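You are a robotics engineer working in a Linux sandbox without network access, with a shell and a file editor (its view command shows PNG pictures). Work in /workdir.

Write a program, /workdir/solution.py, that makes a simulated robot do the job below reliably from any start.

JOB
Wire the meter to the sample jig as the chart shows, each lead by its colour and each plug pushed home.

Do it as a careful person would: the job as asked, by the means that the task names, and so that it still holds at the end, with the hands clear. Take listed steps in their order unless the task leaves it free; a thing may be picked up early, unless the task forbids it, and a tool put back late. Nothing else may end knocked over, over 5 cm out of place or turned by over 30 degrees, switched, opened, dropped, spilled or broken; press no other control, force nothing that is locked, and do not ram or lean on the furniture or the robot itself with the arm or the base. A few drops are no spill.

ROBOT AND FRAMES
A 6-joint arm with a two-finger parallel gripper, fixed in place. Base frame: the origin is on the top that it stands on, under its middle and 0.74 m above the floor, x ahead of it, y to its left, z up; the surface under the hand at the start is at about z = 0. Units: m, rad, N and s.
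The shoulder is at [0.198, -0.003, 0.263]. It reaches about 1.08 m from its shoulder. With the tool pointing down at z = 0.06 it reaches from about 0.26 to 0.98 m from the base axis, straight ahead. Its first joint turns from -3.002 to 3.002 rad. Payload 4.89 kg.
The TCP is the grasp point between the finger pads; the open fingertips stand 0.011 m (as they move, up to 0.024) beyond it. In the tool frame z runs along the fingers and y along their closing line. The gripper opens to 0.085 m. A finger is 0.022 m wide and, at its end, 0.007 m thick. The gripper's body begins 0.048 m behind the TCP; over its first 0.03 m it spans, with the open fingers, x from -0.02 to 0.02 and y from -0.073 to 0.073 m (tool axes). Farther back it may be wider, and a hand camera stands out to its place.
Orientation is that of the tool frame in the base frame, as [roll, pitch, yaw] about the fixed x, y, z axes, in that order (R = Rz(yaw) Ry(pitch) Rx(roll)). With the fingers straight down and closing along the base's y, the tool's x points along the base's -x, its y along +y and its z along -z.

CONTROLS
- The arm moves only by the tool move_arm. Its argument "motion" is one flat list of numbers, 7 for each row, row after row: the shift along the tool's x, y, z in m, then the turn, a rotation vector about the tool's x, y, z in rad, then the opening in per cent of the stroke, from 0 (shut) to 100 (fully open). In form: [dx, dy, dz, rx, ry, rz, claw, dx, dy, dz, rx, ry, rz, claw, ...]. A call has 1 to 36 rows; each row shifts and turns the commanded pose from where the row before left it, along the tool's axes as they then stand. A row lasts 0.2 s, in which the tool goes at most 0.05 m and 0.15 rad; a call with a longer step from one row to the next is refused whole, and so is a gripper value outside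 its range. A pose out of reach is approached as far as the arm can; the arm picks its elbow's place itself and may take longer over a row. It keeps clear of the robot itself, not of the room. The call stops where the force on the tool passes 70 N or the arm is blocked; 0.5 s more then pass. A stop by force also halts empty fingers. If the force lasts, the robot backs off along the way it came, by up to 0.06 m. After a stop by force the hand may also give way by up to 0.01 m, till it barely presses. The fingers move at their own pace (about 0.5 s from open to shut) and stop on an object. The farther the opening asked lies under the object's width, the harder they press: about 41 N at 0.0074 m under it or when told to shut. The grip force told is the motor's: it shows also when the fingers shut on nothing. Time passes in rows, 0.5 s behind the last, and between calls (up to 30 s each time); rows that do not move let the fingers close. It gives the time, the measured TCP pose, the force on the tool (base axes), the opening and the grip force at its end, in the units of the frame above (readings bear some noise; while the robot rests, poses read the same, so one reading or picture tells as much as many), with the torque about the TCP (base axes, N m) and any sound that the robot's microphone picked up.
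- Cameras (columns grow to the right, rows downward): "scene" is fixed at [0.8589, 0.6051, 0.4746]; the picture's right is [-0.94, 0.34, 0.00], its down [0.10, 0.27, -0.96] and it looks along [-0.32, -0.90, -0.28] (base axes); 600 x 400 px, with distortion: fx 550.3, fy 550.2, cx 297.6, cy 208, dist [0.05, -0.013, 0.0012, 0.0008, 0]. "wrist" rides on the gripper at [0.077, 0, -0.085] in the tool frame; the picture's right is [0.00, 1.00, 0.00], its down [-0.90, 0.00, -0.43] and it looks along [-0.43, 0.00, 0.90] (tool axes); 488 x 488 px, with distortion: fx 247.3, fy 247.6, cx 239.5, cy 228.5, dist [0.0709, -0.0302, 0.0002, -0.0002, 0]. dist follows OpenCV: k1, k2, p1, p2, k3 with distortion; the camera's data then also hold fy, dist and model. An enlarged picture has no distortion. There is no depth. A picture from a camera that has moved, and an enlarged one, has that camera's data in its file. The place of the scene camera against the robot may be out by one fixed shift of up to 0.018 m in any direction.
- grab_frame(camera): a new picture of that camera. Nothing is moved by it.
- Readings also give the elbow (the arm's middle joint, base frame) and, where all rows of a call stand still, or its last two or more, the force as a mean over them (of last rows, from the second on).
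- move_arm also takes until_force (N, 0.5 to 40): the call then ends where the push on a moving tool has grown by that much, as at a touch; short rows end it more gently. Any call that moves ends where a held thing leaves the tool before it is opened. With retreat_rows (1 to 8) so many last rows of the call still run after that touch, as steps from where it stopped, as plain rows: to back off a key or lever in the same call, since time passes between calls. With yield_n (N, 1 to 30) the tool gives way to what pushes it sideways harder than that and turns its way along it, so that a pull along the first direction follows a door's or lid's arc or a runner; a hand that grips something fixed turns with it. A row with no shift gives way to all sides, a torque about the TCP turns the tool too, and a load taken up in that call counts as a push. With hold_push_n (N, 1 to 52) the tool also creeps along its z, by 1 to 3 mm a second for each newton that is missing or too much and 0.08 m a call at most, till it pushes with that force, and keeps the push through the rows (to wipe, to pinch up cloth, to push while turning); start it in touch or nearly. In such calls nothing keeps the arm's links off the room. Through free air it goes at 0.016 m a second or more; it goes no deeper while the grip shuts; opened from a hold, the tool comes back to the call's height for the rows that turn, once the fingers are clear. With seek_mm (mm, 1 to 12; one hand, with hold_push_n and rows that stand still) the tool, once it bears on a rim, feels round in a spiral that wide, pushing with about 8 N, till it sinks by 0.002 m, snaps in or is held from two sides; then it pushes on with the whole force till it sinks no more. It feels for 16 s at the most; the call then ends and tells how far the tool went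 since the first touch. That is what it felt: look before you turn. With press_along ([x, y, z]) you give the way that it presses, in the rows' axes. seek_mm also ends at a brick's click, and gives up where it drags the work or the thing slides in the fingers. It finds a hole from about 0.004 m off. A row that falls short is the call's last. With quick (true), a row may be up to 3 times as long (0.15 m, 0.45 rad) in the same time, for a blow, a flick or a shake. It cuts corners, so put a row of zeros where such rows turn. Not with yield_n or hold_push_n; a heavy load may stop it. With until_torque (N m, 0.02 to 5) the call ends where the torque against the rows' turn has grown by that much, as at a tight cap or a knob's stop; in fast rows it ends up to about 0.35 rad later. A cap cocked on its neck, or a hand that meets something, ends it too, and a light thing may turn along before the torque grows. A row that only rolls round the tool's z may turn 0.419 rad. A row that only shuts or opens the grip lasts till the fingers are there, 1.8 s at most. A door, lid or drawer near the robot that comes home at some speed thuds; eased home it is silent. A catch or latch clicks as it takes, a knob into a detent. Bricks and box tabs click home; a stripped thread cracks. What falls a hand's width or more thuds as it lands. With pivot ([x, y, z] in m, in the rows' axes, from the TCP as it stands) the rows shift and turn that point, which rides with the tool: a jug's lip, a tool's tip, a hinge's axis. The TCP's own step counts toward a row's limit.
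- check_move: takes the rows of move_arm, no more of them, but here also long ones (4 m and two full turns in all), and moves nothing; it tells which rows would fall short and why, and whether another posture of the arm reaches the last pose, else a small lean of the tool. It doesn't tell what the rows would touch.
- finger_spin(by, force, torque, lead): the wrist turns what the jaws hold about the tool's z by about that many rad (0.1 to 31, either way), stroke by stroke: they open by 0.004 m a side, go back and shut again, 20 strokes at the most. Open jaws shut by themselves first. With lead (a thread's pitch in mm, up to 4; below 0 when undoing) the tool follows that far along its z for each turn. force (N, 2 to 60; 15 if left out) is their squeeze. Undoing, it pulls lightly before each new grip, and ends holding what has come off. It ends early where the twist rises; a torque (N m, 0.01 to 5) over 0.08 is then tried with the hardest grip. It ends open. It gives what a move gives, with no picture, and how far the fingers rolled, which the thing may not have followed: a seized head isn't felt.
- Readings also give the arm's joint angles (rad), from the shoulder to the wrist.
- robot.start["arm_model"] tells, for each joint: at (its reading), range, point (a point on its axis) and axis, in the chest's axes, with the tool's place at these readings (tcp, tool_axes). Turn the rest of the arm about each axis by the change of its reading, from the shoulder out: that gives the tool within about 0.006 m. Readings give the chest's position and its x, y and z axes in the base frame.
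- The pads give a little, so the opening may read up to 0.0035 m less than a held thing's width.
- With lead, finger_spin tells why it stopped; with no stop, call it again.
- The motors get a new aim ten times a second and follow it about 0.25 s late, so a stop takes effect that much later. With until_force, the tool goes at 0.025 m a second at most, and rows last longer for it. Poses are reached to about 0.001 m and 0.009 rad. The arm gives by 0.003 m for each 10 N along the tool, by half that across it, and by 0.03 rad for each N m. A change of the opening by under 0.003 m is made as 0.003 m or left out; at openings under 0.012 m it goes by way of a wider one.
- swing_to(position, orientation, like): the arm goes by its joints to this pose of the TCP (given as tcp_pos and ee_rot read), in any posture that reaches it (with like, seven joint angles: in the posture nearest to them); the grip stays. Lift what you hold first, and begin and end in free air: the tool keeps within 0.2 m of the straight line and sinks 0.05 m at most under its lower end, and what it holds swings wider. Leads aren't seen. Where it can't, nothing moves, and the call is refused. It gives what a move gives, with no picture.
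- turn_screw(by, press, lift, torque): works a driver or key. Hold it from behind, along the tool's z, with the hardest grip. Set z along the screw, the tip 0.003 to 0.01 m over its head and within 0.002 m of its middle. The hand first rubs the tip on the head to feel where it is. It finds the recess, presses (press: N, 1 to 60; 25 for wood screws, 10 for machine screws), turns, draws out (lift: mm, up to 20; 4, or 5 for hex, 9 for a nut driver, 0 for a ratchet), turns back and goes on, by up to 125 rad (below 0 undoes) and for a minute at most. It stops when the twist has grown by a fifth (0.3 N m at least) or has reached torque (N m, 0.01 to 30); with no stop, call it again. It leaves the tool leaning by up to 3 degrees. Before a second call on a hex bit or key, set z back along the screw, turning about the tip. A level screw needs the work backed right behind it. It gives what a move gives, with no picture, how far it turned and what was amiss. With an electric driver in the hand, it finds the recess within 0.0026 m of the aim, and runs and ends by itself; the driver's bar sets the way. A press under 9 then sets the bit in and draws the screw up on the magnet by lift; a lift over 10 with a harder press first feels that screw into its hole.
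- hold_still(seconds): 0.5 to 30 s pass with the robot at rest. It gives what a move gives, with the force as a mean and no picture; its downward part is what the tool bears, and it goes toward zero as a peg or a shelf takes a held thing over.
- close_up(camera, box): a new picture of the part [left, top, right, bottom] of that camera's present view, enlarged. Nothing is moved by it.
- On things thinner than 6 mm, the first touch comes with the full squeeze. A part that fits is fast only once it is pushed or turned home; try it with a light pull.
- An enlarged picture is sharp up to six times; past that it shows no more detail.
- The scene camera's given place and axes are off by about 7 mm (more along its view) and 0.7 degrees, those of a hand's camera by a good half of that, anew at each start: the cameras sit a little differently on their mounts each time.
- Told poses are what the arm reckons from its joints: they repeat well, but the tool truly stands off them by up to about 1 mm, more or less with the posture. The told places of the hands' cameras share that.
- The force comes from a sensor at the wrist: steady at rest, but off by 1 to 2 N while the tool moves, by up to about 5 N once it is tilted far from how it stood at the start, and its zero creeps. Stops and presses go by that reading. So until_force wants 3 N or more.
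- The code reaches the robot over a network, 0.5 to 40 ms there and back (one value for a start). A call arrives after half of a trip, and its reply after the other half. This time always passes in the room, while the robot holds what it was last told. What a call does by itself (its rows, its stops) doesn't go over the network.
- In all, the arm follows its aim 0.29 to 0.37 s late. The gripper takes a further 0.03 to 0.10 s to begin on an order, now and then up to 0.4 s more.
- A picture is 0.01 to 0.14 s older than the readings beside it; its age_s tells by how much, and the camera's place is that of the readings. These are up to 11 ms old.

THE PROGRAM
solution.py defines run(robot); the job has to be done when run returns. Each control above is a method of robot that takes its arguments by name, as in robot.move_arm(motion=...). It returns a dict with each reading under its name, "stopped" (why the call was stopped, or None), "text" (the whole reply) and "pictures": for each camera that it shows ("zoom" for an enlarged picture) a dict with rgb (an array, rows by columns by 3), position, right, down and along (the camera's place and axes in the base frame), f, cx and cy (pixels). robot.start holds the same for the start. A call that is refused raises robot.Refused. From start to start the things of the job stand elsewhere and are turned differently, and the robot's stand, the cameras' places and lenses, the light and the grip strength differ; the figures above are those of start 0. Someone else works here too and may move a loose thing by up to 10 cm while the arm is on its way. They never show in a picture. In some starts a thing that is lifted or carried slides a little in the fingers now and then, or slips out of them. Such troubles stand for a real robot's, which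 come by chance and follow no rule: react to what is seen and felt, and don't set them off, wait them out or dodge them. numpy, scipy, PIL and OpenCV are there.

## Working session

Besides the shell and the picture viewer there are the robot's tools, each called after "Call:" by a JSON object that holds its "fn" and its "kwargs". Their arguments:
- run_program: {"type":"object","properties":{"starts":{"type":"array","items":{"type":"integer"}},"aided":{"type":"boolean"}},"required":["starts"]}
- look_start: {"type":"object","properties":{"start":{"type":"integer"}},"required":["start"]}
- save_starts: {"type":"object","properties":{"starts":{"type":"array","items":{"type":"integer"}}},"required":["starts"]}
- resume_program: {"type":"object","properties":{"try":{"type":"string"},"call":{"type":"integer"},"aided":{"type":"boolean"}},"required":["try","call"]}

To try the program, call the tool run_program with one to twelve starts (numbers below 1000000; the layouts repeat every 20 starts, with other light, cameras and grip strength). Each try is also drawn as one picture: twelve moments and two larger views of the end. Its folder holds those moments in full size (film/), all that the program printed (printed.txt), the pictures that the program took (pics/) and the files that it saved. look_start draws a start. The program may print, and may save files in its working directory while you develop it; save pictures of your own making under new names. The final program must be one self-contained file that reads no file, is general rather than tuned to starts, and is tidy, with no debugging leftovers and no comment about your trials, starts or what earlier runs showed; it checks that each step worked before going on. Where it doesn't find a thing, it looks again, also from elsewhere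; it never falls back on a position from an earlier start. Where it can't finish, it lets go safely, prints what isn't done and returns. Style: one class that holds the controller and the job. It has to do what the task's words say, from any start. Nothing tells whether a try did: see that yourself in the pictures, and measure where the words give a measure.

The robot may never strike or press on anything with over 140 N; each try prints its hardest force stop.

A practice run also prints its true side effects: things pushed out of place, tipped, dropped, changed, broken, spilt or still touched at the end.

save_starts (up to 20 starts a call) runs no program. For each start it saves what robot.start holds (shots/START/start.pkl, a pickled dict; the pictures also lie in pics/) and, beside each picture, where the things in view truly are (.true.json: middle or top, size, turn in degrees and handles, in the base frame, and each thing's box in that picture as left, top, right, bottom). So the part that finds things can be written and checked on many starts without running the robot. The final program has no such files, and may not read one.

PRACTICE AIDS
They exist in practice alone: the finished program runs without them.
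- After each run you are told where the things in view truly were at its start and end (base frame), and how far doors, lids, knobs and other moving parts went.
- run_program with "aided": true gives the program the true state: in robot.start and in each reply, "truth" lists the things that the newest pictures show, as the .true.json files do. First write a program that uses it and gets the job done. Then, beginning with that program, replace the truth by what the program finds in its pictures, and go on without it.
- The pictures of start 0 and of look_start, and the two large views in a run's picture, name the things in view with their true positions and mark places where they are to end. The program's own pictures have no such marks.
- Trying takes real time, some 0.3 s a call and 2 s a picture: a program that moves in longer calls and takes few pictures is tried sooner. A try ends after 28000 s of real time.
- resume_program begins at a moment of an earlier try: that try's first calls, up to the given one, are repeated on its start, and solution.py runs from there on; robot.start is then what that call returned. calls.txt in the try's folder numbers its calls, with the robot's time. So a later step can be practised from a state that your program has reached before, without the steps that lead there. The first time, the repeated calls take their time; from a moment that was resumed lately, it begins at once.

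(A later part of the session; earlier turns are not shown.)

```bash
cd /workdir && cat src/e_find.py dev/debug.py build.sh dev/res.py dev/x4.py dev/ed.py dev/st.py
```

```text
    # ------------------------------------------------------------------ the instruments

    def find_instruments(self):
        """Finds both rows of sockets, which of them is the jig's, and which way they face."""
        self.glide(np.r_[self.aim[0][:2], max(self.aim[0][2], 0.42)], step=0.04)
        start = self.aim[0]
        rows = find_rows(find_rings(self.robot.start["pictures"]["scene"], start, 0.9, PANEL_HEIGHT))
        targets = [np.mean(rows, axis=(0, 1))] if rows else []
        targets += [0.6 * level(heading(start) + turn) for turn in (0, 0.6, -0.6, 1.2, -1.2, 1.8, -1.8)]
        for target in targets:
            for yaw in (None, heading(target), heading(target) + np.pi / 2):
                if not self.view_from(target, 0.46, UP, yaw):
                    continue
                picture = self.snapshot()
                rows = find_rows(find_rings(picture, target, 0.6, PANEL_HEIGHT))
                if len(rows) == 2:
                    return self.tell_apart(picture, rows)
                if not rows:
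                    break
                target = np.mean(rows, axis=(0, 1))
        raise Trouble("the meter and the jig weren't found")

    def tell_apart(self, picture, rows):
        """The jig's blue case lies behind its sockets; the other row is the meter's."""
        across = unit(np.cross(rows[0][4] - rows[0][0], UP))
        blueness = {}
        for k, row in enumerate(rows):
            for way in (-1, 1):
                points = row - way * across * np.array([0.055, 0.09, 0.125])[:, None, None]
                colour = read_pixels(picture["rgb"], project(picture, points)) + 20.0
                blueness[k, way] = np.percentile(colour[..., 2] / colour[..., 0], 70)
        jig, way = max(blueness, key=blueness.get)
        along = np.cross(UP, way * across)
        self.set_sockets(np.vstack([row[np.argsort(row @ along)] for row in (rows[1 - jig], rows[jig])]))

    def set_sockets(self, sockets):
        along = unit(sockets[4] - sockets[0] + sockets[9] - sockets[5])
        self.sockets = sockets
        self.origin = sockets.mean(axis=0) - PANEL_HEIGHT * UP
        self.bench = np.array([along, np.cross(along, UP), UP])

    def calibrate(self):
        """Measures the sockets and the wrist camera's seat together, from views all round."""
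        sightings = []
        for socket, distance, lean, turn in ((7, 0.3, 0.2, 0.0), (7, 0.2, 0.1, -1.4), (7, 0.21, 1.0, 0.2),
                                             (2, 0.21, 1.0, 0.5), (2, 0.2, 0.1, 1.4), (2, 0.3, -0.2, 0.0)):
            if not self.view_from(self.sockets[socket], distance, UP + lean * self.bench[1],
                                  heading(-self.bench[1]) + turn):
                continue
            picture, axes = self.snapshot(), self.measured()[1]
            numbers, pixels = self.sight_sockets(picture)
            if len(numbers) >= 3:
                sightings.append((picture, axes, self.mount_error, numbers, pixels))
                self.adjust(sightings)
        seen = np.concatenate([[]] + [sighting[3] for sighting in sightings])
        if len(sightings) < 4 or not (seen < 5).any() or not (seen >= 5).any():
            raise Trouble("the sockets couldn't be measured")

    def sight_sockets(self, picture):
        """The numbers of the sockets that a picture shows clearly, and their pixel places."""
        rings = find_rings(picture, self.origin, 0.35, self.sockets[0, 2])
        expected = self.sockets.copy()
        for row in find_rows(rings):
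            shifts = row[2] - self.sockets[[2, 7]]
            expected = self.sockets + shifts[norm(shifts).argmin()]
        numbers, pixels = [], []
        for ring in rings:
            distances = norm(expected - ring)
            middle = fit_ring(picture, ring) if distances.min() < 0.015 else None
            if middle is not None:
                numbers.append(distances.argmin())
                pixels.append(project(picture, middle))
        return np.array(numbers), np.array(pixels)

    def adjust(self, sightings):
        """Fits the camera's seat and two straight rows of sockets to all sightings."""
        def rows(x):
            steps = PITCH * np.arange(-2, 3)[:, None] * level(x[5])
            return np.vstack([[x[0], x[1], x[4]] + steps, [x[2], x[3], x[4]] + steps])

        def misfit(x):
            sockets, plays = rows(x[6:12]), x[12:].reshape(-1, 6)
            terms = [x[:6] / np.repeat([0.004, 0.007], 3), (x[6:12] - first) / 0.02,
                     (plays / np.repeat([0.0004, 0.0008], 3)).ravel()]
            for (picture, axes, known, numbers, pixels), play in zip(sightings, plays):
                view = remounted(picture, axes, x[:6] + play - known)
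                scale = norm(sockets[numbers] - view["position"])[:, None] / view["f"]
                terms.append(((project(view, sockets[numbers]) - pixels) * scale / 0.0001).ravel())
            return np.concatenate(terms)

        first = np.r_[self.sockets[2, :2], self.sockets[7], heading(self.bench[0])]
        x = least_squares(misfit, np.r_[self.mount_error, first, np.zeros(6 * len(sightings))],
                          x_scale=0.001, max_nfev=20).x
        self.mount_error = x[:6]
        self.set_sockets(rows(x[6:12]))

    # ------------------------------------------------------------------ the chart

    def read_chart(self):
        """Learns from the chart which two sockets each colour of lead has to join."""
        for along, lean, distance in ((0, 1.0, 0.42), (-0.13, 1.5, 0.4), (0.13, 0.7, 0.4), (0, 2.0, 0.34)):
            panels = [self.panel_labels(self.sockets[k:k + 5], lean - 1) for k in (0, 5)]
            if not self.view_from(self.spot(along, -0.27, 0.13), distance, UP + lean * self.bench[1],
                                  heading(-self.bench[1])):
                continue
            picture = self.snapshot()
            colours, mapping = find_table(colour_shares(picture["rgb"], self.white))
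            if colours:
                corners = table_pixels(mapping, ROW_SIZE * list(product((-0.6, 1.6), (-1, 5))))
                rays = np.c_[(corners - [picture["cx"], picture["cy"]]) / picture["f"], np.ones(4)]
                picture = self.snapshot(picture["position"] + rays @ camera_axes(picture))
                colours, mapping = find_table(colour_shares(picture["rgb"], self.white))
            if colours:
                meter, jig = map(pair_labels, chart_labels(picture, mapping), panels)
                if meter and jig:
                    self.wanted = {colour: (meter[row], 5 + jig[row]) for row, colour in enumerate(colours)}
                    return
        raise Trouble("the chart couldn't be read")

    def panel_labels(self, sockets, lean):
        """The lettering in front of a row of sockets."""
        labels = sockets + LABEL_OFFSET * self.bench[1]
        self.view_from(labels[2], 0.26, UP + lean * self.bench[1], heading(-self.bench[1]))
        picture = self.snapshot(labels[2] + 0.13 * np.outer([-1, 1], self.bench[0]))
        cells = [plane_grid(label, self.bench[1], self.bench[0], (-0.0125, 0.0125), (-0.022, 0.022), 0.0004)
                 for label in labels]
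        return np.array([lettering(read_pixels(picture["rgb"], project(picture, cell))) for cell in cells])

    # ------------------------------------------------------------------ the leads

    def study_bench(self):
        """Takes the bench top's colour and its front edge, and lays out the map's cells."""
        if not self.view_from(self.spot(0, 0.2), 0.4, UP, heading(-self.bench[1])):
            raise Trouble("the bench can't be viewed")
        picture = self.snapshot()
        strip = plane_grid(self.origin, self.bench[1], self.bench[0], (0.08, 0.33), (-0.3, 0.3), 0.001)
        colours = read_pixels(picture["rgb"], project(picture, strip)) + 1.0
        self.white = np.median(colours[:100], axis=(0, 1))
        ratio = colours / self.white
        bare = (np.ptp(ratio, axis=2) < 0.06 * ratio.mean(axis=2)) & (ratio.mean(axis=2) > 0.6)
        self.table_edge = 0.08 + 0.001 * np.cumsum(bare.mean(axis=1) - 0.25).argmax()
        self.cells = plane_grid(self.origin, self.bench[1], self.bench[0],
                                (CASE_BACK, self.table_edge + 0.025), (-0.58, 0.58), 0.001)
        self.cells[..., 2] = self.ground(self.cells) + 2 * CORD_RADIUS
        self.cell_places = self.on_bench(self.cells)

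    def ground(self, points):
        """The height of the bench top, or of an instrument's, under each point."""
        on_case = box_distance(self.on_bench(points) * [1, 1, 0], self.cases()) < 0
        return self.origin[2] + PANEL_HEIGHT * on_case

    def map_pixels(self, points):
        return 1000 * (self.on_bench(points) - self.cell_places[0, 0])[..., :2]

    def survey(self, places=(-0.3, 0.0, 0.3), front=0.1, lean=0.0):
        """Maps the leads from above, finds their loose plugs and notes sockets that stand empty."""
        self.maps = {name: np.zeros(self.cells.shape[:2], np.float32) for name in COLOURS + ["dark", "brass"]}
        self.seen_from = np.full(self.cells.shape[:2], np.inf)
        for along in sorted(places, reverse=bool(self.on_bench(self.aim[0])[0] > 0)):
            target = self.spot(along, front)
            if self.view_from(target, 0.45, UP + lean * self.bench[1], heading(-self.bench[1])):
                picture = self.close_look(target, 0.23)
                self.add_to_map(picture)
                self.note_empty_sockets(picture)
        self.plugs = {colour: self.loose_plugs(colour) for colour in self.wanted}

    def note_empty_sockets(self, picture):
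        """A socket whose whole ring and hole show has no plug in it."""
        for ring in find_rings(picture, self.origin, 0.26, self.sockets[0, 2]):
            self.seated -= {k for k in self.seated if norm(self.sockets[k] - ring) < 0.004}

    def add_to_map(self, picture):
        """Enters what a picture shows better than the earlier ones did."""
        coarse = np.argwhere(in_view(picture, self.cells[::10, ::10]))
        if not len(coarse):
            return
        part = tuple(slice(max(low - 10, 0), high + 10)
                     for low, high in zip(10 * coarse.min(axis=0), 10 * coarse.max(axis=0)))
        cells = self.cells[part]
        rays = cells - picture["position"]
        local = rays @ self.aim[1]
        at_case_top = cells + rays * (self.sockets[0, 2] - cells[..., 2:]) / rays[..., 2:]
        clear = (local[..., 0] > -0.56 * local[..., 2]) & (self.ground(at_case_top) < cells[..., 2])
        better = clear & in_view(picture, cells, 2) & (norm(rays) < self.seen_from[part])
        self.seen_from[part][better] = norm(rays)[better]
        pixels = project(picture, cells)
        for colour in COLOURS + ["brass"]:
            layer = self.maps["dark" if colour == "black" else colour]
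            layer[part][better] = read_pixels(picture["shares"][colour], pixels)[better]
        panel = (self.cell_places[..., 2] > PANEL_HEIGHT) & (self.cell_places[..., 1] > -0.05)
        self.maps["black"] = narrow_parts(np.where(panel | np.isinf(self.seen_from), 1, self.maps["dark"]))

    def open_sockets(self, colour):
        return [k for k in self.wanted[colour] if k not in self.seated]

    def tries(self, plug, step=None):
        """How often a step, or any step, has been tried in vain on a plug where it now lies."""
        return sum(step in (None, tried) and other.colour == plug.colour and norm(other.face - plug.face) < 0.02
                   for tried, other in self.tried)

    def loose_plugs(self, colour):
        """The plugs of a lead that are still to go in, from left to right."""
        missing = len(self.open_sockets(colour))
        if not missing:
            return []
        plugs = []
        for _, cell, way in find_plugs(self.maps[colour], self.maps["brass"]):
            middle = self.cells[tuple(cell)] + (BODY_RADIUS - 2 * CORD_RADIUS) * UP
            axis = way[0] * self.bench[1] + way[1] * self.bench[0]
            plug = Plug(colour, middle + axis * BODY_LENGTH / 2, axis)
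            along, front, _ = self.on_bench(middle)
            by_clamps = along > 0 and front < -0.05 and middle[2] > PANEL_HEIGHT
            seated = any(norm(middle - self.sockets[k]) < 0.035 for k in self.wanted[colour] if k in self.seated)
            if not by_clamps and not seated and self.tries(plug, self.measure) < 2:
                plugs.append(plug)
        return sorted(plugs[:missing], key=lambda plug: self.on_bench(plug.face)[0])

    def covered(self, colour):
        """Whether something lies across a lead: that parts its two plugs on the map."""
        pieces = ndimage.label(self.maps[colour] > 0.3, np.ones((3, 3)))[0]
        middles = [self.map_pixels(plug.face - plug.axis * BODY_LENGTH / 2) for plug in self.plugs[colour]]
        return len({pieces[round(row), round(column)] for column, row in middles}) > 1

    def measure(self, plug):
        """A loose plug's exact pose, from two close looks; None if it isn't there."""
        middle = plug.face - plug.axis * BODY_LENGTH / 2
        side = np.cross(plug.axis, UP)
        side *= np.sign(dot(side, self.bench[1]) + 1e-9)
        pictures = []
        for lean in (0.05, 0.7):
            if self.view_from(middle, 0.24, UP + lean * side, heading(-side)):
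                pictures.append(self.close_look(middle, 0.06))
                if len(pictures) == 1:
                    self.add_to_map(pictures[0])
        if not pictures:
            return None
        lift = 0.004 if len(pictures) > 1 else 0.0002
        spread = np.diag([0.006, 0.006, lift, 30 * lift, 30 * lift, 0.25])
        face, axis, match = fit_plug(pictures, plug.colour, plug.face, plug.axis, spread)
        if match < 0.3:
            return None
        middle = face - axis * BODY_LENGTH / 2
        lying = self.ground(middle) + BODY_RADIUS
        if middle[2] < lying + 0.001 and abs(axis[2]) < 0.13:
            axis = level(heading(axis))
            face = np.r_[middle[:2], lying] + axis * BODY_LENGTH / 2
        return Plug(plug.colour, face, axis)


import pickle, time, traceback
np.set_printoptions(precision=4, suppress=True, linewidth=250)
LOG = open("log.txt", "w"); _print = print; STATE = dict(n=0, w=None)
def print(*a):
    w = STATE["w"]; _print("%5.0f #%d" % (w.reading["time_s"], STATE["n"]) if w else "", *a, file=LOG, flush=True)
def _f(w, x):
    if isinstance(x, Plug):
        if norm(x.face) < 0.08: return "held(%s f=%s tilt=%.1f)" % (x.colour, np.round(x.face * 1000, 1), np.degrees(np.arctan2(-x.axis[0], x.axis[2])))
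        a = w.bench @ x.axis
        return "%s(%s h%d p%d)" % (x.colour, np.round(w.on_bench(x.face) * 1000).astype(int), np.degrees(heading(a)), np.degrees(np.arcsin(a[2])))
    if isinstance(x, Grip): return "grip(c%.2f %s o%.1f)" % (x.cost, np.round(w.on_bench(x.place) * 1000).astype(int), x.opening * 1000)
    if isinstance(x, dict): return str(x)
    if isinstance(x, tuple): return "(" + ", ".join(_f(w, y) for y in x) + ")"
    if isinstance(x, list): return "[..]"
    if isinstance(x, np.ndarray): return "arr"
    return str(x)
def _wrap(name, pre=False):
    f = getattr(Wiring, name)
    def g(w, *a, **k):
        if pre: print(">", name, _f(w, a), k or "")
        r = f(w, *a, **k)
        if not pre: print(name, _f(w, r), "m%.2f" % STATE.get("m", 0) if name in ("measure", "sight_held") else "")
        return r
    setattr(Wiring, name, g)
for n in ("next_plug", "measure", "take", "in_hand", "sight_held", "free_place"): _wrap(n)
for n in ("plug_in", "shift_plug", "pull_cord", "lay_down", "draw_out"): _wrap(n, True)
_fit = fit_plug
def fit_plug(pictures, colour, face, axis, spread, pin=True, sides=True):
    r = _fit(pictures, colour, face, axis, spread, pin, sides); STATE["m"] = r[2]
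    ims = []
    for p in pictures:
        im = p["rgb"].copy()
        for q in project(p, outline(r[0], r[1], p["position"], 0, sides)): cv2.circle(im, tuple(np.round(q).astype(int).tolist()), 2, (255, 0, 255), -1)
        ims.append(im)
    cv2.imwrite("fit_%03d%s.jpg" % (STATE["n"], colour if sides and not pin else ""), np.hstack(ims)[..., ::-1])
    if len(spread) < 6: pickle.dump(([{k: v for k, v in p.items() if k != "shares"} for p in pictures], colour, face, axis, spread, STATE["w"].white, STATE["w"].hand(), STATE.get("truth")), open("fit_%03d.pkl" % STATE["n"], "wb"))
    return r
_survey = Wiring.survey
class Enough(BaseException): pass
def survey(w, *a, **k):
    if w.reading["time_s"] > LIMIT or sum(w.setbacks.values()) > SETBACKS: raise Enough()
    _survey(w, *a, **k)
    pal = dict(red=(255, 0, 0), yellow=(255, 255, 0), blue=(60, 90, 255), green=(0, 255, 0), black=(255, 255, 255))
    im = np.clip(sum(w.maps[c][..., None] * np.array(pal[c]) for c in COLOURS) + 40 * np.isinf(w.seen_from)[..., None] + 25 * (w.cells[..., 2:] > 0.03), 0, 255).astype("uint8")
    for p in sum(w.plugs.values(), []):
        cv2.arrowedLine(im, *[tuple(w.map_pixels(p.face + d * p.axis).round().astype(int).tolist()) for d in (-0.03, 0.02)], (255, 0, 255), 1)
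    cv2.imwrite("map_%03d.png" % STATE["n"], im[..., ::-1])
    print("survey", {c[:3]: (len(p), int(w.covered(c))) for c, p in w.plugs.items() if w.open_sockets(c)})
Wiring.survey = survey
import zlib
_measure = Wiring.measure
def measure(w, plug):
    r = _measure(w, plug)
    d = {k: v for k, v in w.__dict__.items() if k not in ("robot", "cells", "cell_places", "seen_from", "maps", "reading", "tried")}
    d["maps"] = {k: (v * 255).astype("uint8") for k, v in w.maps.items()}; d["reading"] = {k: v for k, v in w.reading.items() if k != "pictures"}
    d["plugs"] = {c: [tuple(p) for p in P] for c, P in w.plugs.items()}; d["seen"] = r and tuple(r)
    open("state_%03d.z" % STATE["n"], "wb").write(zlib.compress(pickle.dumps(d), 1))
    return r
Wiring.measure = measure
_inspect = Wiring.inspect_socket
def inspect_socket(w, socket):
    snap = w.snapshot; got = []
    w.snapshot = lambda p=None: got.append(snap(p)) or got[-1]
    r = _inspect(w, socket); del w.snapshot
    im = got[0]["rgb"].copy()
    if r[1] is not None: cv2.arrowedLine(im, *[tuple(project(got[0], r[0] + d * r[1]).round().astype(int).tolist()) for d in (0, 0.02)], (255, 0, 255), 2)
    cv2.imwrite("ring_%03d.jpg" % STATE["n"], im[..., ::-1])
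    print("ring", socket, None if r[1] is None else np.round(w.bench @ r[1], 1)[:2])
    return r
Wiring.inspect_socket = inspect_socket
class Spy:
    def __init__(s, r): s.r = r; s.start = r.start; s.Refused = r.Refused
    def __getattr__(s, n):
        f = getattr(s.r, n)
        def g(**k):
            r = f(**k); STATE["n"] += 1
            if "truth" in r: STATE["truth"] = r["truth"]
            odd = [x for x in r["text"].split("\n") if x.startswith("heard") and "snap" not in x or "reach" in x or (x.startswith("stopped") and "as was asked" not in x)]
            if odd: print("!!", [x[:150] for x in odd])
            return r
        return g
def run(robot):
    w = STATE["w"] = Wiring(Spy(robot)); t0 = time.time()
    try: w.wire()
    except Enough: print("ENOUGH")
    except Exception: print(traceback.format_exc()); _print(traceback.format_exc()[-400:])
    print("end", w.wanted, w.sockets[[2, 7]].ravel(), w.table_edge); _print("seated", len(w.seated), "real %d" % (time.time() - t0), w.setbacks)
LIMIT = 900; SETBACKS = 6
#!/bin/bash
cd /workdir; cat src/[a-z]_*.py > solution.py
if [ "$1" != final ]; then cat dev/debug.py $2 >> solution.py; fi
python -m py_compile solution.py && wc -l solution.py

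def resumed(robot, name):
    d = pickle.loads(zlib.decompress(open("/workdir/runs/" + name + ".z", "rb").read()))
    w = Wiring.__new__(Wiring); w.__dict__.update(d); w.robot = Spy(robot); w.reading = robot.start; w.aim = w.measured()
    w.maps = {k: v.astype("f") / 255 for k, v in w.maps.items()}; w.plugs = {c: [Plug(*p) for p in P] for c, P in w.plugs.items()}; w.seen = d["seen"] and Plug(*d["seen"])
    w.cells = plane_grid(w.origin, w.bench[1], w.bench[0], (CASE_BACK, w.table_edge + 0.025), (-0.58, 0.58), 0.001); w.cells[..., 2] = w.ground(w.cells) + 2 * CORD_RADIUS; w.cell_places = w.on_bench(w.cells)
    w.tried = []; w.maps.setdefault("brass", w.maps["yellow"].copy()); w.seen_from = np.full(w.cells.shape[:2], 0.5); STATE["w"] = w
    return w
def scene(w, point, r=0.04):
    p = w.robot.grab_frame(camera="scene")["pictures"]["scene"]; c = project(p, point); h = max(r * p["f"] / norm(point - p["position"]), 34)
    z = w.robot.close_up(camera="scene", box=[float(x) for x in np.r_[c - [1.5 * h, h], c + [1.5 * h, h]]])["pictures"]["zoom"]
    cv2.imwrite("scene_%03d.jpg" % STATE["n"], z["rgb"][..., ::-1])
def tplugs(colour):
    return [np.round(np.array(t["centre"]) * 1000, 1) for t in STATE.get("truth", []) if t["name"] == colour + " plug"]
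def run(robot):
    try: experiment(robot)
    except Enough: print("ENOUGH")
    except Exception: print(traceback.format_exc()); _print(traceback.format_exc()[-600:])
def both(w, tag):
    p = w.robot.grab_frame(camera="scene")["pictures"]["scene"]; c = project(p, w.aim[0]); h = 0.22 * p["f"] / norm(w.aim[0] - p["position"])
    c = np.clip(c, h, np.array(p["rgb"].shape[1::-1]) - h)
    z = w.robot.close_up(camera="scene", box=[float(x) for x in np.r_[c - h, c + h]])["pictures"]["zoom"]
    q = w.snapshot(); pickle.dump((q, w.hand(), w.opening), open("wide_%03d.pkl" % STATE["n"], "wb"))
    im = np.vstack([cv2.resize(x["rgb"], (360, 360), interpolation=cv2.INTER_AREA) for x in (z, q)])
    cv2.imwrite("b%03d_%s.jpg" % (STATE["n"], tag), im[..., ::-1])
def experiment(robot):
    w = resumed(robot, "021_start32/state_501" if robot.start["time_s"] > 700 else "021_start22/state_384"); w.opening = 0.021
    both(w, "out")
    along = w.on_bench(w.aim[0])[0]; yaw = heading(-w.bench[1])
    w.glide(w.aim[0] - 0.07 * w.aim[1][:, 2]); both(w, "far")
    w.glide(w.spot(along, 0.16, 0.17), attitude(yaw, 0.0)); both(w, "vert")
    w.set_opening(0.0)
    for roll in (0.8, -0.8):
        a = attitude(yaw, 0.0) @ Rotation.from_rotvec([roll, 0, 0]).as_matrix()
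        w.glide(w.aim[0], a); w.rest(2); both(w, "roll")
    w.glide(w.aim[0], attitude(yaw, 0.0)); w.set_opening(0.085); both(w, "open")
def sub(p,pairs):
    p='/workdir/'+p; s=open(p).read()
    for a,b in pairs:
        if isinstance(a,tuple):
            i=s.index(a[0]); j=s.index(a[1],i) if a[1] else len(s); s=s[:i]+b+s[j:]
        else:
            assert a in s,(p,a); s=s.replace(a,b)
    open(p,'w').write(s)
import pickle,glob,zlib,sys,time
exec(''.join(open(f).read() for f in sorted(glob.glob('/workdir/src/[a-z]_*.py'))))
exec(open('/workdir/dev/lib.py').read().split('\n',2)[2])
def state(f):
    d=pickle.loads(zlib.decompress(open('/workdir/runs/'+f+'.z','rb').read())); w=Wiring.__new__(Wiring); w.__dict__.update(d)
    w.maps={k:v.astype('f')/255 for k,v in w.maps.items()}; w.plugs={c:[Plug(*p) for p in P] for c,P in w.plugs.items()}; w.seen=d['seen'] and Plug(*d['seen'])
    w.cells=plane_grid(w.origin,w.bench[1],w.bench[0],(CASE_BACK,w.table_edge+0.025),(-0.58,0.58),0.001); w.cells[...,2]=w.ground(w.cells)+2*CORD_RADIUS; w.cell_places=w.on_bench(w.cells)
    return w
```

```bash
cd /workdir && for s in 26 28 20; do echo == $s; grep -E "Setback|!!|Stopped|pull|press| enter | touch " runs/021_start$s/log.txt | cut -c1-150; done
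```

```text
== 26
  130 #93 enter 9.3 [0.3 0.3 0. ] False
  134 #97 touch 0.0092 10.0 [-1.8, -1.6, 3.5]
  139 #100 press 32 0.0063 4.6 28.8 4.6 [-0.1, -1.3, 4.4] True
  143 #102 press 50 0.0069 -0.0 46.6 0.3 [3.6, -1.4, 3.3] True
  178 #128 !! ['stopped in row 3: the held thing left the tool; the commanded pose is now the measured one']
  212 #147 > pull_cord (green([185  70   6] h-5 p0), grip(c1.36 [16 82 25] o11.5)) 
  283 #190 enter 11.5 [0.6 0.6 0. ] False
  288 #194 touch 0.0092 6.9 [-2.6, -1.4, 3.0]
  292 #197 press 32 0.0073 1.8 31.8 1.8 [-1.6, -1.6, 5.2] True
  296 #199 press 50 0.0073 -0.5 48.5 -0.5 [0.3, -0.7, 4.6] True
  345 #234 enter 11.4 [0.3 0.2 0. ] False
  350 #238 touch 0.0092 8.1 [-2.2, -1.4, 3.4]
  354 #241 press 32 0.0069 3.0 30.1 3.1 [-1.6, -1.8, 4.3] True
  358 #243 press 50 0.0076 0.3 47.4 0.2 [-5.4, -0.7, 3.9] True
  407 #278 enter 12.5 [0.5 0.4 0. ] False
  412 #282 touch 0.0092 6.0 [-2.6, -0.2, 4.2]
  417 #285 press 32 0.0073 0.8 24.8 0.7 [-1.8, -0.7, 4.9] True
  468 #321 enter 10.6 [0.4 0.7 0. ] False
  473 #325 touch 0.0092 9.8 [-2.4, -1.1, 3.6]
  478 #328 press 32 0.0056 6.0 28.7 6.1 [3.6, -1.6, 3.3] False
  482 #330 press 50 0.0056 0.3 39.2 0.5 [17.9, -1.6, 4.0] False
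  488 #335 pull 0.0129 [-1.5, -0.8, -2.1] -0.0008998884559802134
  489 #336 pull 0.0129 [-2.3, -1.3, 3.7] 0.0048516109847638045
  490 #337 pull 0.0129 [-2.3, -1.6, 3.2] 0.008851595539536336
  492 #338 pull 0.0129 [-2.0, -1.5, 3.4] 0.014151595539536335
  519 #356 enter 11.3 [0.5 0.8 0. ] False
  523 #360 touch 0.0092 8.1 [-1.5, -2.0, 3.7]
  528 #363 press 32 0.0073 3.8 23.1 3.5 [0.0, -0.9, 3.5] False
  532 #365 press 50 0.0076 -0.4 46.2 -0.4 [-2.0, -1.6, 4.2] True
  617 #427 enter 10.3 [0.1 0.4 0. ] False
  622 #431 touch 0.0092 9.2 [-1.3, -1.9, 4.0]
  627 #434 press 32 0.0059 4.3 31.7 4.5 [1.1, -3.0, 4.7] True
  631 #436 press 50 0.0063 -0.3 45.8 -0.2 [3.1, -2.2, 3.8] True
  691 #478 enter 11.4 [0. 0. 0.] False
  700 #482 touch 0.0096 8.1 [-1.3, -1.4, 4.2]
  705 #485 press 32 0.0063 1.5 26.3 2.0 [2.0, -1.3, 4.7] True
  709 #487 press 50 0.0063 -0.6 50.2 -0.1 [6.2, -1.4, 4.1] True
  765 #529 enter -4.0 [0.2 0.2 0. ] False
  790 #547 enter 2.6 [0.1 0.2 0. ] False
  816 #565 enter 4.0 [-0.2  0.2  0. ] False
  843 #583 enter 4.7 [0.1 0.3 0. ] False
  857 #589 Setback: the red plug didn't go in.
  916 #629 enter 10.0 [0.1 0.3 0. ] False
  921 #633 touch 0.0092 8.9 [-1.6, -1.6, 4.2]
  927 #636 press 32 0.0063 4.4 32.1 4.5 [-0.6, -2.7, 4.8] True
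  930 #638 press 50 0.0063 -0.4 45.3 -0.3 [2.2, -3.5, 4.4] True
  980 #674 enter 10.2 [0.4 0.5 0. ] False
  985 #678 touch 0.0092 10.3 [-2.0, -2.5, 4.1]
  990 #681 press 32 0.0063 3.8 27.4 3.7 [-1.1, -1.6, 4.6] True
  994 #683 press 50 0.0069 -0.8 46.2 -0.3 [3.1, -1.0, 6.0] True
 1042 #719 enter 11.0 [0.2 0.3 0. ] False
 1047 #723 touch 0.0092 8.9 [-2.1, -2.1, 4.3]
 1052 #726 press 32 0.0063 3.6 31.4 3.9 [0.2, -3.2, 4.3] True
 1055 #728 press 50 0.0069 -0.5 45.9 0.0 [3.6, -2.9, 5.1] True
== 28
   90 #67 enter 10.4 [0. 0. 0.] False
   95 #71 touch 0.0097 5.4 [0.0, -0.4, 1.0]
  100 #74 press 32 0.006 0.4 25.4 0.4 [9.7, 0.0, 4.4] True
  159 #116 enter 5.4 [0.5 0.5 0. ] False
  164 #120 touch 0.0097 9.3 [0.2, -0.6, 1.6]
  169 #123 press 32 0.0048 6.9 29.5 7.3 [8.3, -0.9, 2.2] False
  173 #125 press 50 0.0 -5.1 31.4 -4.4 [27.8, -1.1, 4.5] False
  180 #130 pull 0.0127 [0.1, -0.6, -1.0] -0.0026892072764757025
  181 #131 pull 0.0127 [0.0, -0.8, -0.9] 0.0011107927235242954
  182 #132 pull 0.0127 [0.2, -0.8, -1.1] 0.005310792723524291
  184 #133 pull 0.0127 [-0.1, -0.7, -1.2] 0.011410792723524299
  212 #151 enter 16.5 [0.3 0.2 0. ] False
  217 #155 touch 0.0127 3.3 [-0.3, 0.8, 5.5]
  222 #158 press 32 0.0127 -7.1 19.5 -7.1 [-0.6, -3.0, 2.8] False
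  226 #160 press 50 0.0127 -27.0 21.8 -27.0 [0.1, -0.7, 2.9] True
  274 #196 enter 10.9 [0.6 0.5 0. ] False
  279 #200 touch 0.0092 4.2 [-0.2, -0.9, -0.9]
  284 #203 press 32 0.006 0.4 26.4 0.3 [10.3, -3.1, 4.0] True
  344 #245 enter 5.1 [0.5 0.4 0. ] False
  350 #249 touch 0.0097 9.7 [0.2, -1.6, 4.3]
  355 #252 press 32 0.0043 7.6 31.2 8.0 [7.7, -0.6, 4.1] False
  358 #254 press 50 0.0041 0.5 34.9 1.2 [19.7, -2.2, 2.4] False
  365 #259 pull 0.0127 [-0.4, -1.1, -1.7] -0.003937790374901523
  366 #260 pull 0.0127 [-0.3, -1.1, -1.4] 0.0007622096250984728
  368 #261 pull 0.0127 [0.0, -0.9, -1.6] 0.004462209625098468
  369 #262 pull 0.0127 [0.3, -1.2, -1.3] 0.010662209625098465
  397 #280 enter 15.6 [0.3 0.3 0. ] False
  403 #284 touch 0.0127 1.0 [-0.2, -0.2, 8.5]
  407 #287 press 32 0.0127 -10.7 20.3 -10.7 [-0.6, -0.5, 4.7] True
  467 #329 enter 11.0 [0.6 0.7 0. ] False
  472 #333 touch 0.0092 5.1 [-0.1, -1.2, -0.7]
  476 #336 press 32 0.0076 -0.4 28.8 -0.3 [0.4, -2.0, 3.7] True
  536 #378 enter 9.5 [0.5 0.5 0. ] False
  540 #382 touch 0.0097 5.0 [-0.4, -0.7, 1.4]
  545 #385 press 32 0.0071 -0.2 31.4 -0.1 [0.7, -0.9, 4.4] True
  594 #421 enter 10.8 [0.4 0.2 0. ] False
  599 #425 touch 0.0092 5.6 [0.2, -1.4, -0.4]
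  604 #428 press 32 0.0071 -0.5 31.2 -0.5 [1.6, -2.5, 3.3] True
  665 #470 enter 8.9 [0. 0. 0.] False
  670 #474 touch 0.0092 5.7 [1.0, -0.7, -0.2]
  675 #477 press 32 0.0076 -0.5 31.5 -0.7 [1.8, -2.0, 0.5] True
  728 #512 enter 13.0 [0.3 0.5 0. ] False
  733 #516 touch 0.0092 2.9 [0.5, -1.0, 1.4]
  738 #519 press 32 0.0076 -0.6 32.3 -0.6 [-0.2, -0.5, 3.8] True
  788 #554 enter 11.8 [0.7 0.6 0. ] False
  793 #558 touch 0.0092 4.4 [0.9, -0.6, -0.3]
  798 #561 press 32 0.0076 -0.5 30.8 -0.6 [-0.5, 0.0, 3.4] True
== 20
   92 #66 enter 12.3 [0.  0.3 0. ] False
   97 #70 touch 0.0096 6.7 [-1.2, -1.3, 3.3]
  102 #73 press 32 0.0068 2.3 31.3 2.7 [-1.4, -2.3, 3.2] True
  106 #75 press 50 0.0068 -0.6 47.7 -0.4 [2.7, -2.5, 2.6] True
  164 #116 enter 8.1 [0. 0. 0.] False
  169 #120 touch 0.0096 10.6 [-0.2, -1.5, 2.1]
  174 #123 press 32 0.0068 3.8 23.5 3.9 [1.6, -1.3, 2.5] True
  177 #125 press 50 0.0072 -0.1 48.3 0.0 [4.2, -1.9, 2.6] True
  229 #161 enter 7.8 [0.2 0.5 0. ] False
  234 #165 touch 0.0096 12.8 [-0.6, -0.9, 1.6]
  239 #168 press 32 0.006 8.2 27.5 8.2 [2.4, -1.8, 2.6] False
  243 #170 press 50 0.0068 -0.3 38.6 -0.5 [7.8, -2.1, 2.3] True
  304 #212 enter 15.3 [-0.1  0.2  0. ] True
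  308 #216 touch 0.0092 3.0 [-0.1, -1.0, 2.5]
  313 #219 press 32 0.0068 2.2 30.8 2.0 [1.5, -1.9, 3.2] True
  317 #221 press 50 0.0072 -0.0 51.4 0.0 [3.0, -2.2, 3.0] True
  366 #254 enter 9.1 [-0.3  0.3  0. ] False
  371 #258 touch 0.0096 9.2 [-0.4, -1.4, 2.3]
  376 #261 press 32 0.0068 2.4 30.7 2.4 [-1.0, -1.9, 3.1] True
  380 #263 press 50 0.0072 -0.2 49.4 -0.2 [1.0, -2.5, 2.9] True
  428 #299 enter 8.6 [0.1 0.3 0. ] False
  432 #303 touch 0.0096 10.5 [-1.2, -1.1, 2.2]
  437 #306 press 32 0.0068 3.3 25.9 3.6 [-0.7, -0.9, 2.6] True
  441 #308 press 50 0.0068 -0.2 49.4 0.0 [4.1, -1.7, 4.5] True
  491 #344 enter 10.2 [0.  0.6 0. ] False
  496 #348 touch 0.0096 7.9 [-0.7, -1.7, 2.0]
  501 #351 press 32 0.0072 2.0 29.0 2.3 [1.7, -1.6, 5.3] True
  505 #353 press 50 0.0072 -0.3 48.4 -0.2 [2.1, -1.7, 1.9] True
  553 #389 enter 8.6 [0.1 0.2 0. ] False
  559 #393 touch 0.0096 9.8 [0.1, -1.5, 2.2]
  564 #396 press 32 0.0068 0.6 20.9 1.0 [1.7, -1.3, 3.4] True
  692 #484 enter 11.3 [0.3 0.3 0. ] False
  698 #488 touch 0.0092 7.5 [-0.9, -1.2, 2.4]
  703 #491 press 32 0.0072 2.6 31.7 2.4 [-0.9, -1.7, 2.9] True
  706 #493 press 50 0.0076 -0.2 48.0 -0.2 [-1.5, -1.0, 2.9] True
  795 #555 enter 9.1 [0.3 0.4 0. ] False
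  800 #559 touch 0.0096 9.4 [-0.6, -1.2, 2.2]
  805 #562 press 32 0.0068 2.5 20.4 2.6 [0.8, -1.2, 2.8] True
  808 #564 press 50 0.0076 -0.7 49.7 -0.2 [-0.1, 2.1, 6.0] True
```

```bash
cd /workdir && grep -E "^ *[0-9]+ #(3[7-9][0-9]|4[0-3][0-9]) " runs/021_start22/log.txt | cut -c1-170; echo; grep -E "^ *[0-9]+ #(4[9][0-9]|5[0-4][0-9]) " runs/021_start32/log.txt | cut -c1-170; echo; grep -hE "Setback|!!" runs/021_start*/log.txt | cut -c1-170
```

```text
  536 #378 survey {'bla': (1, 0), 'gre': (2, 0)}
  536 #378 next_plug (black([-11 115   6] h10 p0), 9) 
  543 #384 measure black([-11 117   6] h4 p0) m0.44
  543 #384 > plug_in (black([-11 117   6] h4 p0), grip(c0.05 [-40 115  27] o19.5)) {'socket': 9}
  553 #390 take 0.0127 
  553 #390 in_hand held(black f=[-11.    0.   32.7] tilt=55.0) 
  560 #394 sight_held held(black f=[-10.9   0.7  34.7] tilt=55.6) m0.83
  563 #397 ring 9 [ 1.  -0.2]
  580 #406 enter 12.2 [0. 0. 0.] False
  584 #410 touch 0.0096 5.1 [-0.3, 1.7, 1.8]
  589 #413 press 32 0.0076 0.0 25.4 -0.1 [-1.3, 1.7, 2.0] True
  606 #426 survey {'gre': (2, 1)}
  606 #426 next_plug (green([-91 258   6] h100 p0), 4) 
  614 #432 measure None m0.04
  614 #432 Setback: the green plug wasn't seen from near.

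  699 #498 survey {'bla': (2, 0)}
  699 #498 next_plug (black([-321   54    6] h-110 p0), 3) 
  705 #501 measure black([-321   52    6] h-108 p0) m0.73
  705 #501 > plug_in (black([-321   52    6] h-108 p0), grip(c0.00 [-312   79   27] o19.5)) {'socket': 3}
  714 #507 take 0.0129 
  714 #507 in_hand held(black f=[-11.1   0.   32.2] tilt=54.9) 
  723 #511 sight_held held(black f=[-10.7   0.6  33.9] tilt=54.7) m0.69
  726 #514 ring 3 None
  732 #517 enter 12.8 [0.2 0.3 0. ] False
  737 #521 touch 0.0095 3.4 [-0.5, -0.7, 0.0]
  742 #524 press 32 0.0076 -0.1 29.1 -0.1 [-0.4, -2.6, 2.8] True
  755 #535 !! ['heard: thud']
  758 #537 survey {'bla': (1, 0)}
  758 #537 next_plug (black([181 165   6] h109 p0), 9) 
  766 #543 measure black([183 165   5] h111 p-8) m0.63
  766 #543 > plug_in (black([183 165   5] h111 p-8), grip(c0.33 [192 142  29] o21.6)) {'socket': 9}
  776 #549 take 0.0129 
  776 #549 in_hand held(black f=[-9.6  0.  33.8] tilt=51.1) 

  614 #432 Setback: the green plug wasn't seen from near.
  635 #449 Setback: the green plug wasn't seen from near.
  658 #463 Setback: the green plug wasn't seen from near.
  671 #470 !! ['heard: thud']
  254 #186 !! ['stopped in row 3: the held thing left the tool; the commanded pose is now the measured one']
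  178 #128 !! ['stopped in row 3: the held thing left the tool; the commanded pose is now the measured one']
  857 #589 Setback: the red plug didn't go in.
  475 #347 !! ['stopped in row 3: the held thing left the tool; the commanded pose is now the measured one']
  755 #535 !! ['heard: thud']
```

```bash
cd /workdir && grep -E -A5 "o37.0" runs/021_start*/log.txt | cut -c6-190; ls runs | tr '\n' ' '
```

```text
021_start20/log.txt:  586 #415 > shift_plug (green([246  52   6] h-1 p0), grip(c1.00 [232  61  32] o37.0)) 
021_start20/log.txt-  586 #415 free_place green([254 115   6] h0 p0) 
021_start20/log.txt-  598 #421 take 0.03 
021_start20/log.txt-  598 #421 in_hand held(green f=[ -8.4 -15.7  27.2] tilt=152.1) 
021_start20/log.txt-  599 #422 > lay_down (held(green f=[ -8.4 -15.7  27.2] tilt=152.1), green([254 115   6] h0 p0)) 
021_start20/log.txt-  620 #435 survey {'gre': (2, 0)}

021_start21/log.txt:  531 #392 > shift_plug (yellow([173  55   6] h1 p0), grip(c1.00 [158  60  32] o37.0)) 
021_start21/log.txt-  531 #392 free_place yellow([173 115   6] h0 p0) 
021_start21/log.txt-  542 #398 take 0.0299 
021_start21/log.txt-  542 #398 in_hand held(yellow f=[ -6.5 -15.5  28. ] tilt=-144.1) 
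021_start21/log.txt-  544 #399 > lay_down (held(yellow f=[ -6.5 -15.5  28. ] tilt=-144.1), yellow([173 115   6] h0 p0)) 
021_start21/log.txt-  564 #412 survey {'yel': (2, 0)}

021_start24/log.txt:  242 #179 > shift_plug (yellow([-146   71    6] h-171 p0), grip(c1.00 [-132   73   32] o37.0)) 
021_start24/log.txt-  242 #179 free_place yellow([-162  160    6] h-180 p0) 
021_start24/log.txt-  254 #185 take 0.0297 
021_start24/log.txt-  254 #185 in_hand held(yellow f=[-0.4 14.8 28. ] tilt=150.6) 
021_start24/log.txt-  254 #186 !! ['stopped in row 3: the held thing left the tool; the commanded pose is now the measured one']
021_start24/log.txt-  255 #186 > lay_down (held(yellow f=[-0.4 14.8 28. ] tilt=150.6), yellow([-162  160    6] h-180 p0)) 

021_start24/log.txt:  714 #496 > shift_plug (green([191  64   6] h-8 p0), grip(c1.00 [176  66  32] o37.0)) 
021_start24/log.txt-  714 #496 free_place green([199 115   6] h0 p0) 
021_start24/log.txt-  726 #502 take 0.03 
021_start24/log.txt-  726 #502 in_hand held(green f=[  0.3 -15.2  27.3] tilt=152.8) 
021_start24/log.txt-  727 #503 > lay_down (held(green f=[  0.3 -15.2  27.3] tilt=152.8), green([199 115   6] h0 p0)) 
021_start24/log.txt-  750 #516 survey {'gre': (2, 0)}

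021_start26/log.txt:   62 #50 > shift_plug (green([183  81   6] h-1 p0), grip(c1.00 [168  81  32] o37.0)) 
021_start26/log.txt-   62 #50 free_place green([151 115   6] h17 p0) 
021_start26/log.txt-   74 #56 take 0.03 
021_start26/log.txt-   74 #56 in_hand held(green f=[ -0.8 -15.6  26.8] tilt=133.2) 
021_start26/log.txt-   75 #57 > lay_down (held(green f=[ -0.8 -15.6  26.8] tilt=133.2), green([151 115   6] h17 p0)) 
021_start26/log.txt-   97 #70 survey {'red': (2, 0), 'yel': (2, 0), 'blu': (2, 0), 'bla': (2, 1), 'gre': (2, 0)}

021_start26/log.txt:  166 #121 > shift_plug (green([211  78   6] h7 p0), grip(c1.00 [196  75  32] o37.0)) 
021_start26/log.txt-  166 #121 free_place green([139 115   6] h17 p0) 
021_start26/log.txt-  178 #127 take 0.0287 
021_start26/log.txt-  178 #127 in_hand held(green f=[ -0.4 -15.8  28.2] tilt=-166.3) 
021_start26/log.txt-  178 #128 !! ['stopped in row 3: the held thing left the tool; the commanded pose is now the measured one']
021_start26/log.txt-  179 #128 > lay_down (held(green f=[ -0.4 -15.8  28.2] tilt=-166.3), green([139 115   6] h17 p0)) 

021_start27/log.txt:  452 #332 > shift_plug (blue([-173   55    6] h-178 p0), grip(c1.00 [-158   61   32] o37.0)) 
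021_start27/log.txt-  452 #332 free_place blue([-181  130    6] h-180 p0) 
021_start27/log.txt-  464 #338 take 0.03 
021_start27/log.txt-  464 #338 in_hand held(blue f=[-6.  14.5 27.5] tilt=-35.9) 
021_start27/log.txt-  466 #339 > lay_down (held(blue f=[-6.  14.5 27.5] tilt=-35.9), blue([-181  130    6] h-180 p0)) 
021_start27/log.txt-  486 #352 survey {'blu': (2, 0), 'gre': (2, 1)}

021_start27/log.txt:  610 #444 > shift_plug (green([176  72   6] h-4 p0), grip(c1.00 [161  73  32] o37.0)) 
021_start27/log.txt-  610 #444 free_place green([184 115   6] h0 p0) 
021_start27/log.txt-  622 #450 take 0.03 
021_start27/log.txt-  622 #450 in_hand held(green f=[ -0.5 -15.4  27.5] tilt=162.5) 
021_start27/log.txt-  623 #451 > lay_down (held(green f=[ -0.5 -15.4  27.5] tilt=162.5), green([184 115   6] h0 p0)) 
021_start27/log.txt-  644 #464 survey {'gre': (2, 0)}

021_start31/log.txt:  600 #439 > shift_plug (green([208  58   6] h-1 p0), grip(c1.00 [193  60  32] o37.0)) 
021_start31/log.txt-  600 #439 free_place green([216 115   6] h0 p0) 
021_start31/log.txt-  612 #445 take 0.03 
021_start31/log.txt-  612 #445 in_hand held(green f=[ -2.  -14.9  27. ] tilt=70.2) 
021_start31/log.txt-  613 #446 > lay_down (held(green f=[ -2.  -14.9  27. ] tilt=70.2), green([216 115   6] h0 p0)) 
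021_start31/log.txt-  633 #459 survey {'gre': (2, 0)}

021_start32/log.txt:  464 #340 > shift_plug (black([195  55   6] h-7 p0), grip(c1.00 [181  62  32] o37.0)) 
021_start32/log.txt-  464 #340 free_place black([203 115   6] h0 p0) 
021_start32/log.txt-  475 #346 take 0.0297 
021_start32/log.txt-  475 #346 in_hand held(black f=[ -5.6 -15.5  27.1] tilt=155.5) 
021_start32/log.txt-  475 #347 !! ['stopped in row 3: the held thing left the tool; the commanded pose is now the measured one']
021_start32/log.txt-  476 #347 > lay_down (held(black f=[ -5.6 -15.5  27.1] tilt=155.5), black([203 115   6] h0 p0)) 

021_start32/log.txt:  505 #366 > shift_plug (green([258  67   6] h-4 p0), grip(c1.00 [243  68  32] o37.0)) 
021_start32/log.txt-  505 #366 free_place green([266 115   6] h0 p0) 
021_start32/log.txt-  517 #372 take 0.03 
021_start32/log.txt-  517 #372 in_hand held(green f=[  0.2 -15.6  27. ] tilt=-150.7) 
021_start32/log.txt-  518 #373 > lay_down (held(green f=[  0.2 -15.6  27. ] tilt=-150.7), green([266 115   6] h0 p0)) 
021_start32/log.txt-  539 #386 survey {'bla': (2, 0), 'gre': (2, 1)}

021_start36/log.txt:  418 #312 > shift_plug (green([173  67   6] h-4 p0), grip(c1.00 [158  68  32] o37.0)) 
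021_start36/log.txt-  418 #312 free_place green([181 115   6] h0 p0) 
021_start36/log.txt-  430 #318 take 0.0301 
021_start36/log.txt-  430 #318 in_hand held(green f=[ -0.2 -15.6  27.4] tilt=-106.9) 
021_start36/log.txt-  431 #319 > lay_down (held(green f=[ -0.2 -15.6  27.4] tilt=-106.9), green([181 115   6] h0 p0)) 
021_start36/log.txt-  452 #332 survey {'blu': (2, 0), 'gre': (2, 0)}

021_start36/log.txt:  572 #424 > shift_plug (blue([-188   53    6] h-179 p0), grip(c1.00 [-173   60   32] o37.0)) 
021_start36/log.txt-  572 #424 free_place blue([-188  115    6] h-180 p0) 
021_start36/log.txt-  584 #430 take 0.0301 
021_start36/log.txt-  584 #430 in_hand held(blue f=[-6.6 14.4 27.4] tilt=-152.5) 
021_start36/log.txt-  585 #431 > lay_down (held(blue f=[-6.6 14.4 27.4] tilt=-152.5), blue([-188  115    6] h-180 p0)) 
021_start36/log.txt-  606 #444 survey {'blu': (2, 0)}

021_start39/log.txt:  634 #442 > shift_plug (green([-230   52    6] h-178 p0), grip(c1.00 [-216   60   32] o37.0)) 
021_start39/log.txt-  634 #442 free_place green([-238  115    6] h180 p0) 
021_start39/log.txt-  646 #448 take 0.03 
021_start39/log.txt-  646 #448 in_hand held(green f=[-8.  14.7 28.1] tilt=124.9) 
021_start39/log.txt-  648 #449 > lay_down (held(green f=[-8.  14.7 28.1] tilt=124.9), green([-238  115    6] h180 p0)) 
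021_start39/log.txt-  670 #462 survey {'gre': (2, 0)}
002_start0 003_start15 004_start15 005_start0 006_start0 006_start19 007_start1 007_start2 007_start3 007_start4 007_start5 007_start6 007_start7 007_start8 007_start9 008_start10 008_start11 008_start12 008_start13 008_start14 008_start15 008_start16 008_start17 008_start18 009_start14 009_start15 010_start13 010_start17 010_start5 010_start9 011_start13 011_start17 011_start5 011_start9 012_start0 012_start1 012_start10 012_start13 012_start14 012_start15 012_start17 012_start2 012_start3 012_start4 012_start5 012_start9 013_start5 014_start17 015_start2 016_start2 017_start0 017_start1 018_start0 018_start1 018_start4 018_start7 019_start0 019_start1 019_start11 019_start16 019_start7 020_start12 020_start13 020_start15 020_start17 020_start18 020_start19 020_start2 020_start3 020_start5 020_start6 020_start8 020_start9 021_start20 021_start21 021_start22 021_start24 021_start26 021_start27 021_start28 021_start31 021_start32 021_start36 021_start38 021_start39 022_start32 023_start22 
```

```bash
cd /workdir && grep -hE "> (plug_in|shift_plug|pull_cord|draw_out)" runs/021_start*/log.txt | awk '{print $4}' | sort | uniq -c; grep -hE "> plug_in" runs/021_start*/log.txt | sed -E 's/.* h(-?[0-9]+) p.*/\1/' | sort -n | tr '\n' ' '; echo; grep -E -A4 "> pull_cord" runs/021_start*/log.txt | cut -c6-170
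```

```text
    121 plug_in
      3 pull_cord
     26 shift_plug
-179 -179 -179 -178 -177 -174 -174 -168 -108 -59 -22 -18 -13 -8 -7 -7 -7 -6 -6 -5 -5 -4 -4 -4 -3 -2 -2 -1 0 0 0 0 0 0 0 0 0 0 0 0 0 1 1 1 1 1 2 2 2 2 2 2 3 4 4 8 11 13 19 20 27 27 28 29 31 32 32 34 36 111 125 127 135 139 140 142 142 143 144 144 145 146 147 148 152 156 156 158 159 160 161 161 161 162 164 165 165 169 169 169 170 170 171 171 171 171 173 174 174 175 176 176 176 177 177 178 178 179 179 179 179 
021_start24/log.txt:  286 #205 > pull_cord (yellow([-142   72    6] h-170 p0), grip(c1.05 [-12  81  25] o11.5)) 
021_start24/log.txt-  297 #210 take 0.0025 
021_start24/log.txt-  323 #225 survey {'yel': (1, 0), 'blu': (2, 1), 'bla': (2, 1), 'gre': (2, 1)}
021_start24/log.txt-  323 #225 next_plug (yellow([-96 146   6] h-170 p0), 1) 
021_start24/log.txt-  330 #231 measure yellow([-96 147   6] h-168 p0) m0.71

021_start26/log.txt:  212 #147 > pull_cord (green([185  70   6] h-5 p0), grip(c1.36 [16 82 25] o11.5)) 
021_start26/log.txt-  221 #152 take 0.0033 
021_start26/log.txt-  249 #167 survey {'red': (2, 0), 'yel': (2, 0), 'blu': (2, 1), 'bla': (2, 1), 'gre': (1, 0)}
021_start26/log.txt-  249 #167 next_plug (green([120 115   6] h-19 p0), 7) 
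021_start26/log.txt-  257 #173 measure green([120 115   6] h-18 p0) m0.71

021_start32/log.txt:  662 #478 > pull_cord (black([194  57   6] h-9 p0), grip(c1.41 [19 84 25] o11.5)) 
021_start32/log.txt-  671 #483 take 0.0031 
021_start32/log.txt-  699 #498 survey {'bla': (2, 0)}
021_start32/log.txt-  699 #498 next_plug (black([-321   54    6] h-110 p0), 3) 
021_start32/log.txt-  705 #501 measure black([-321   52    6] h-108 p0) m0.73
```

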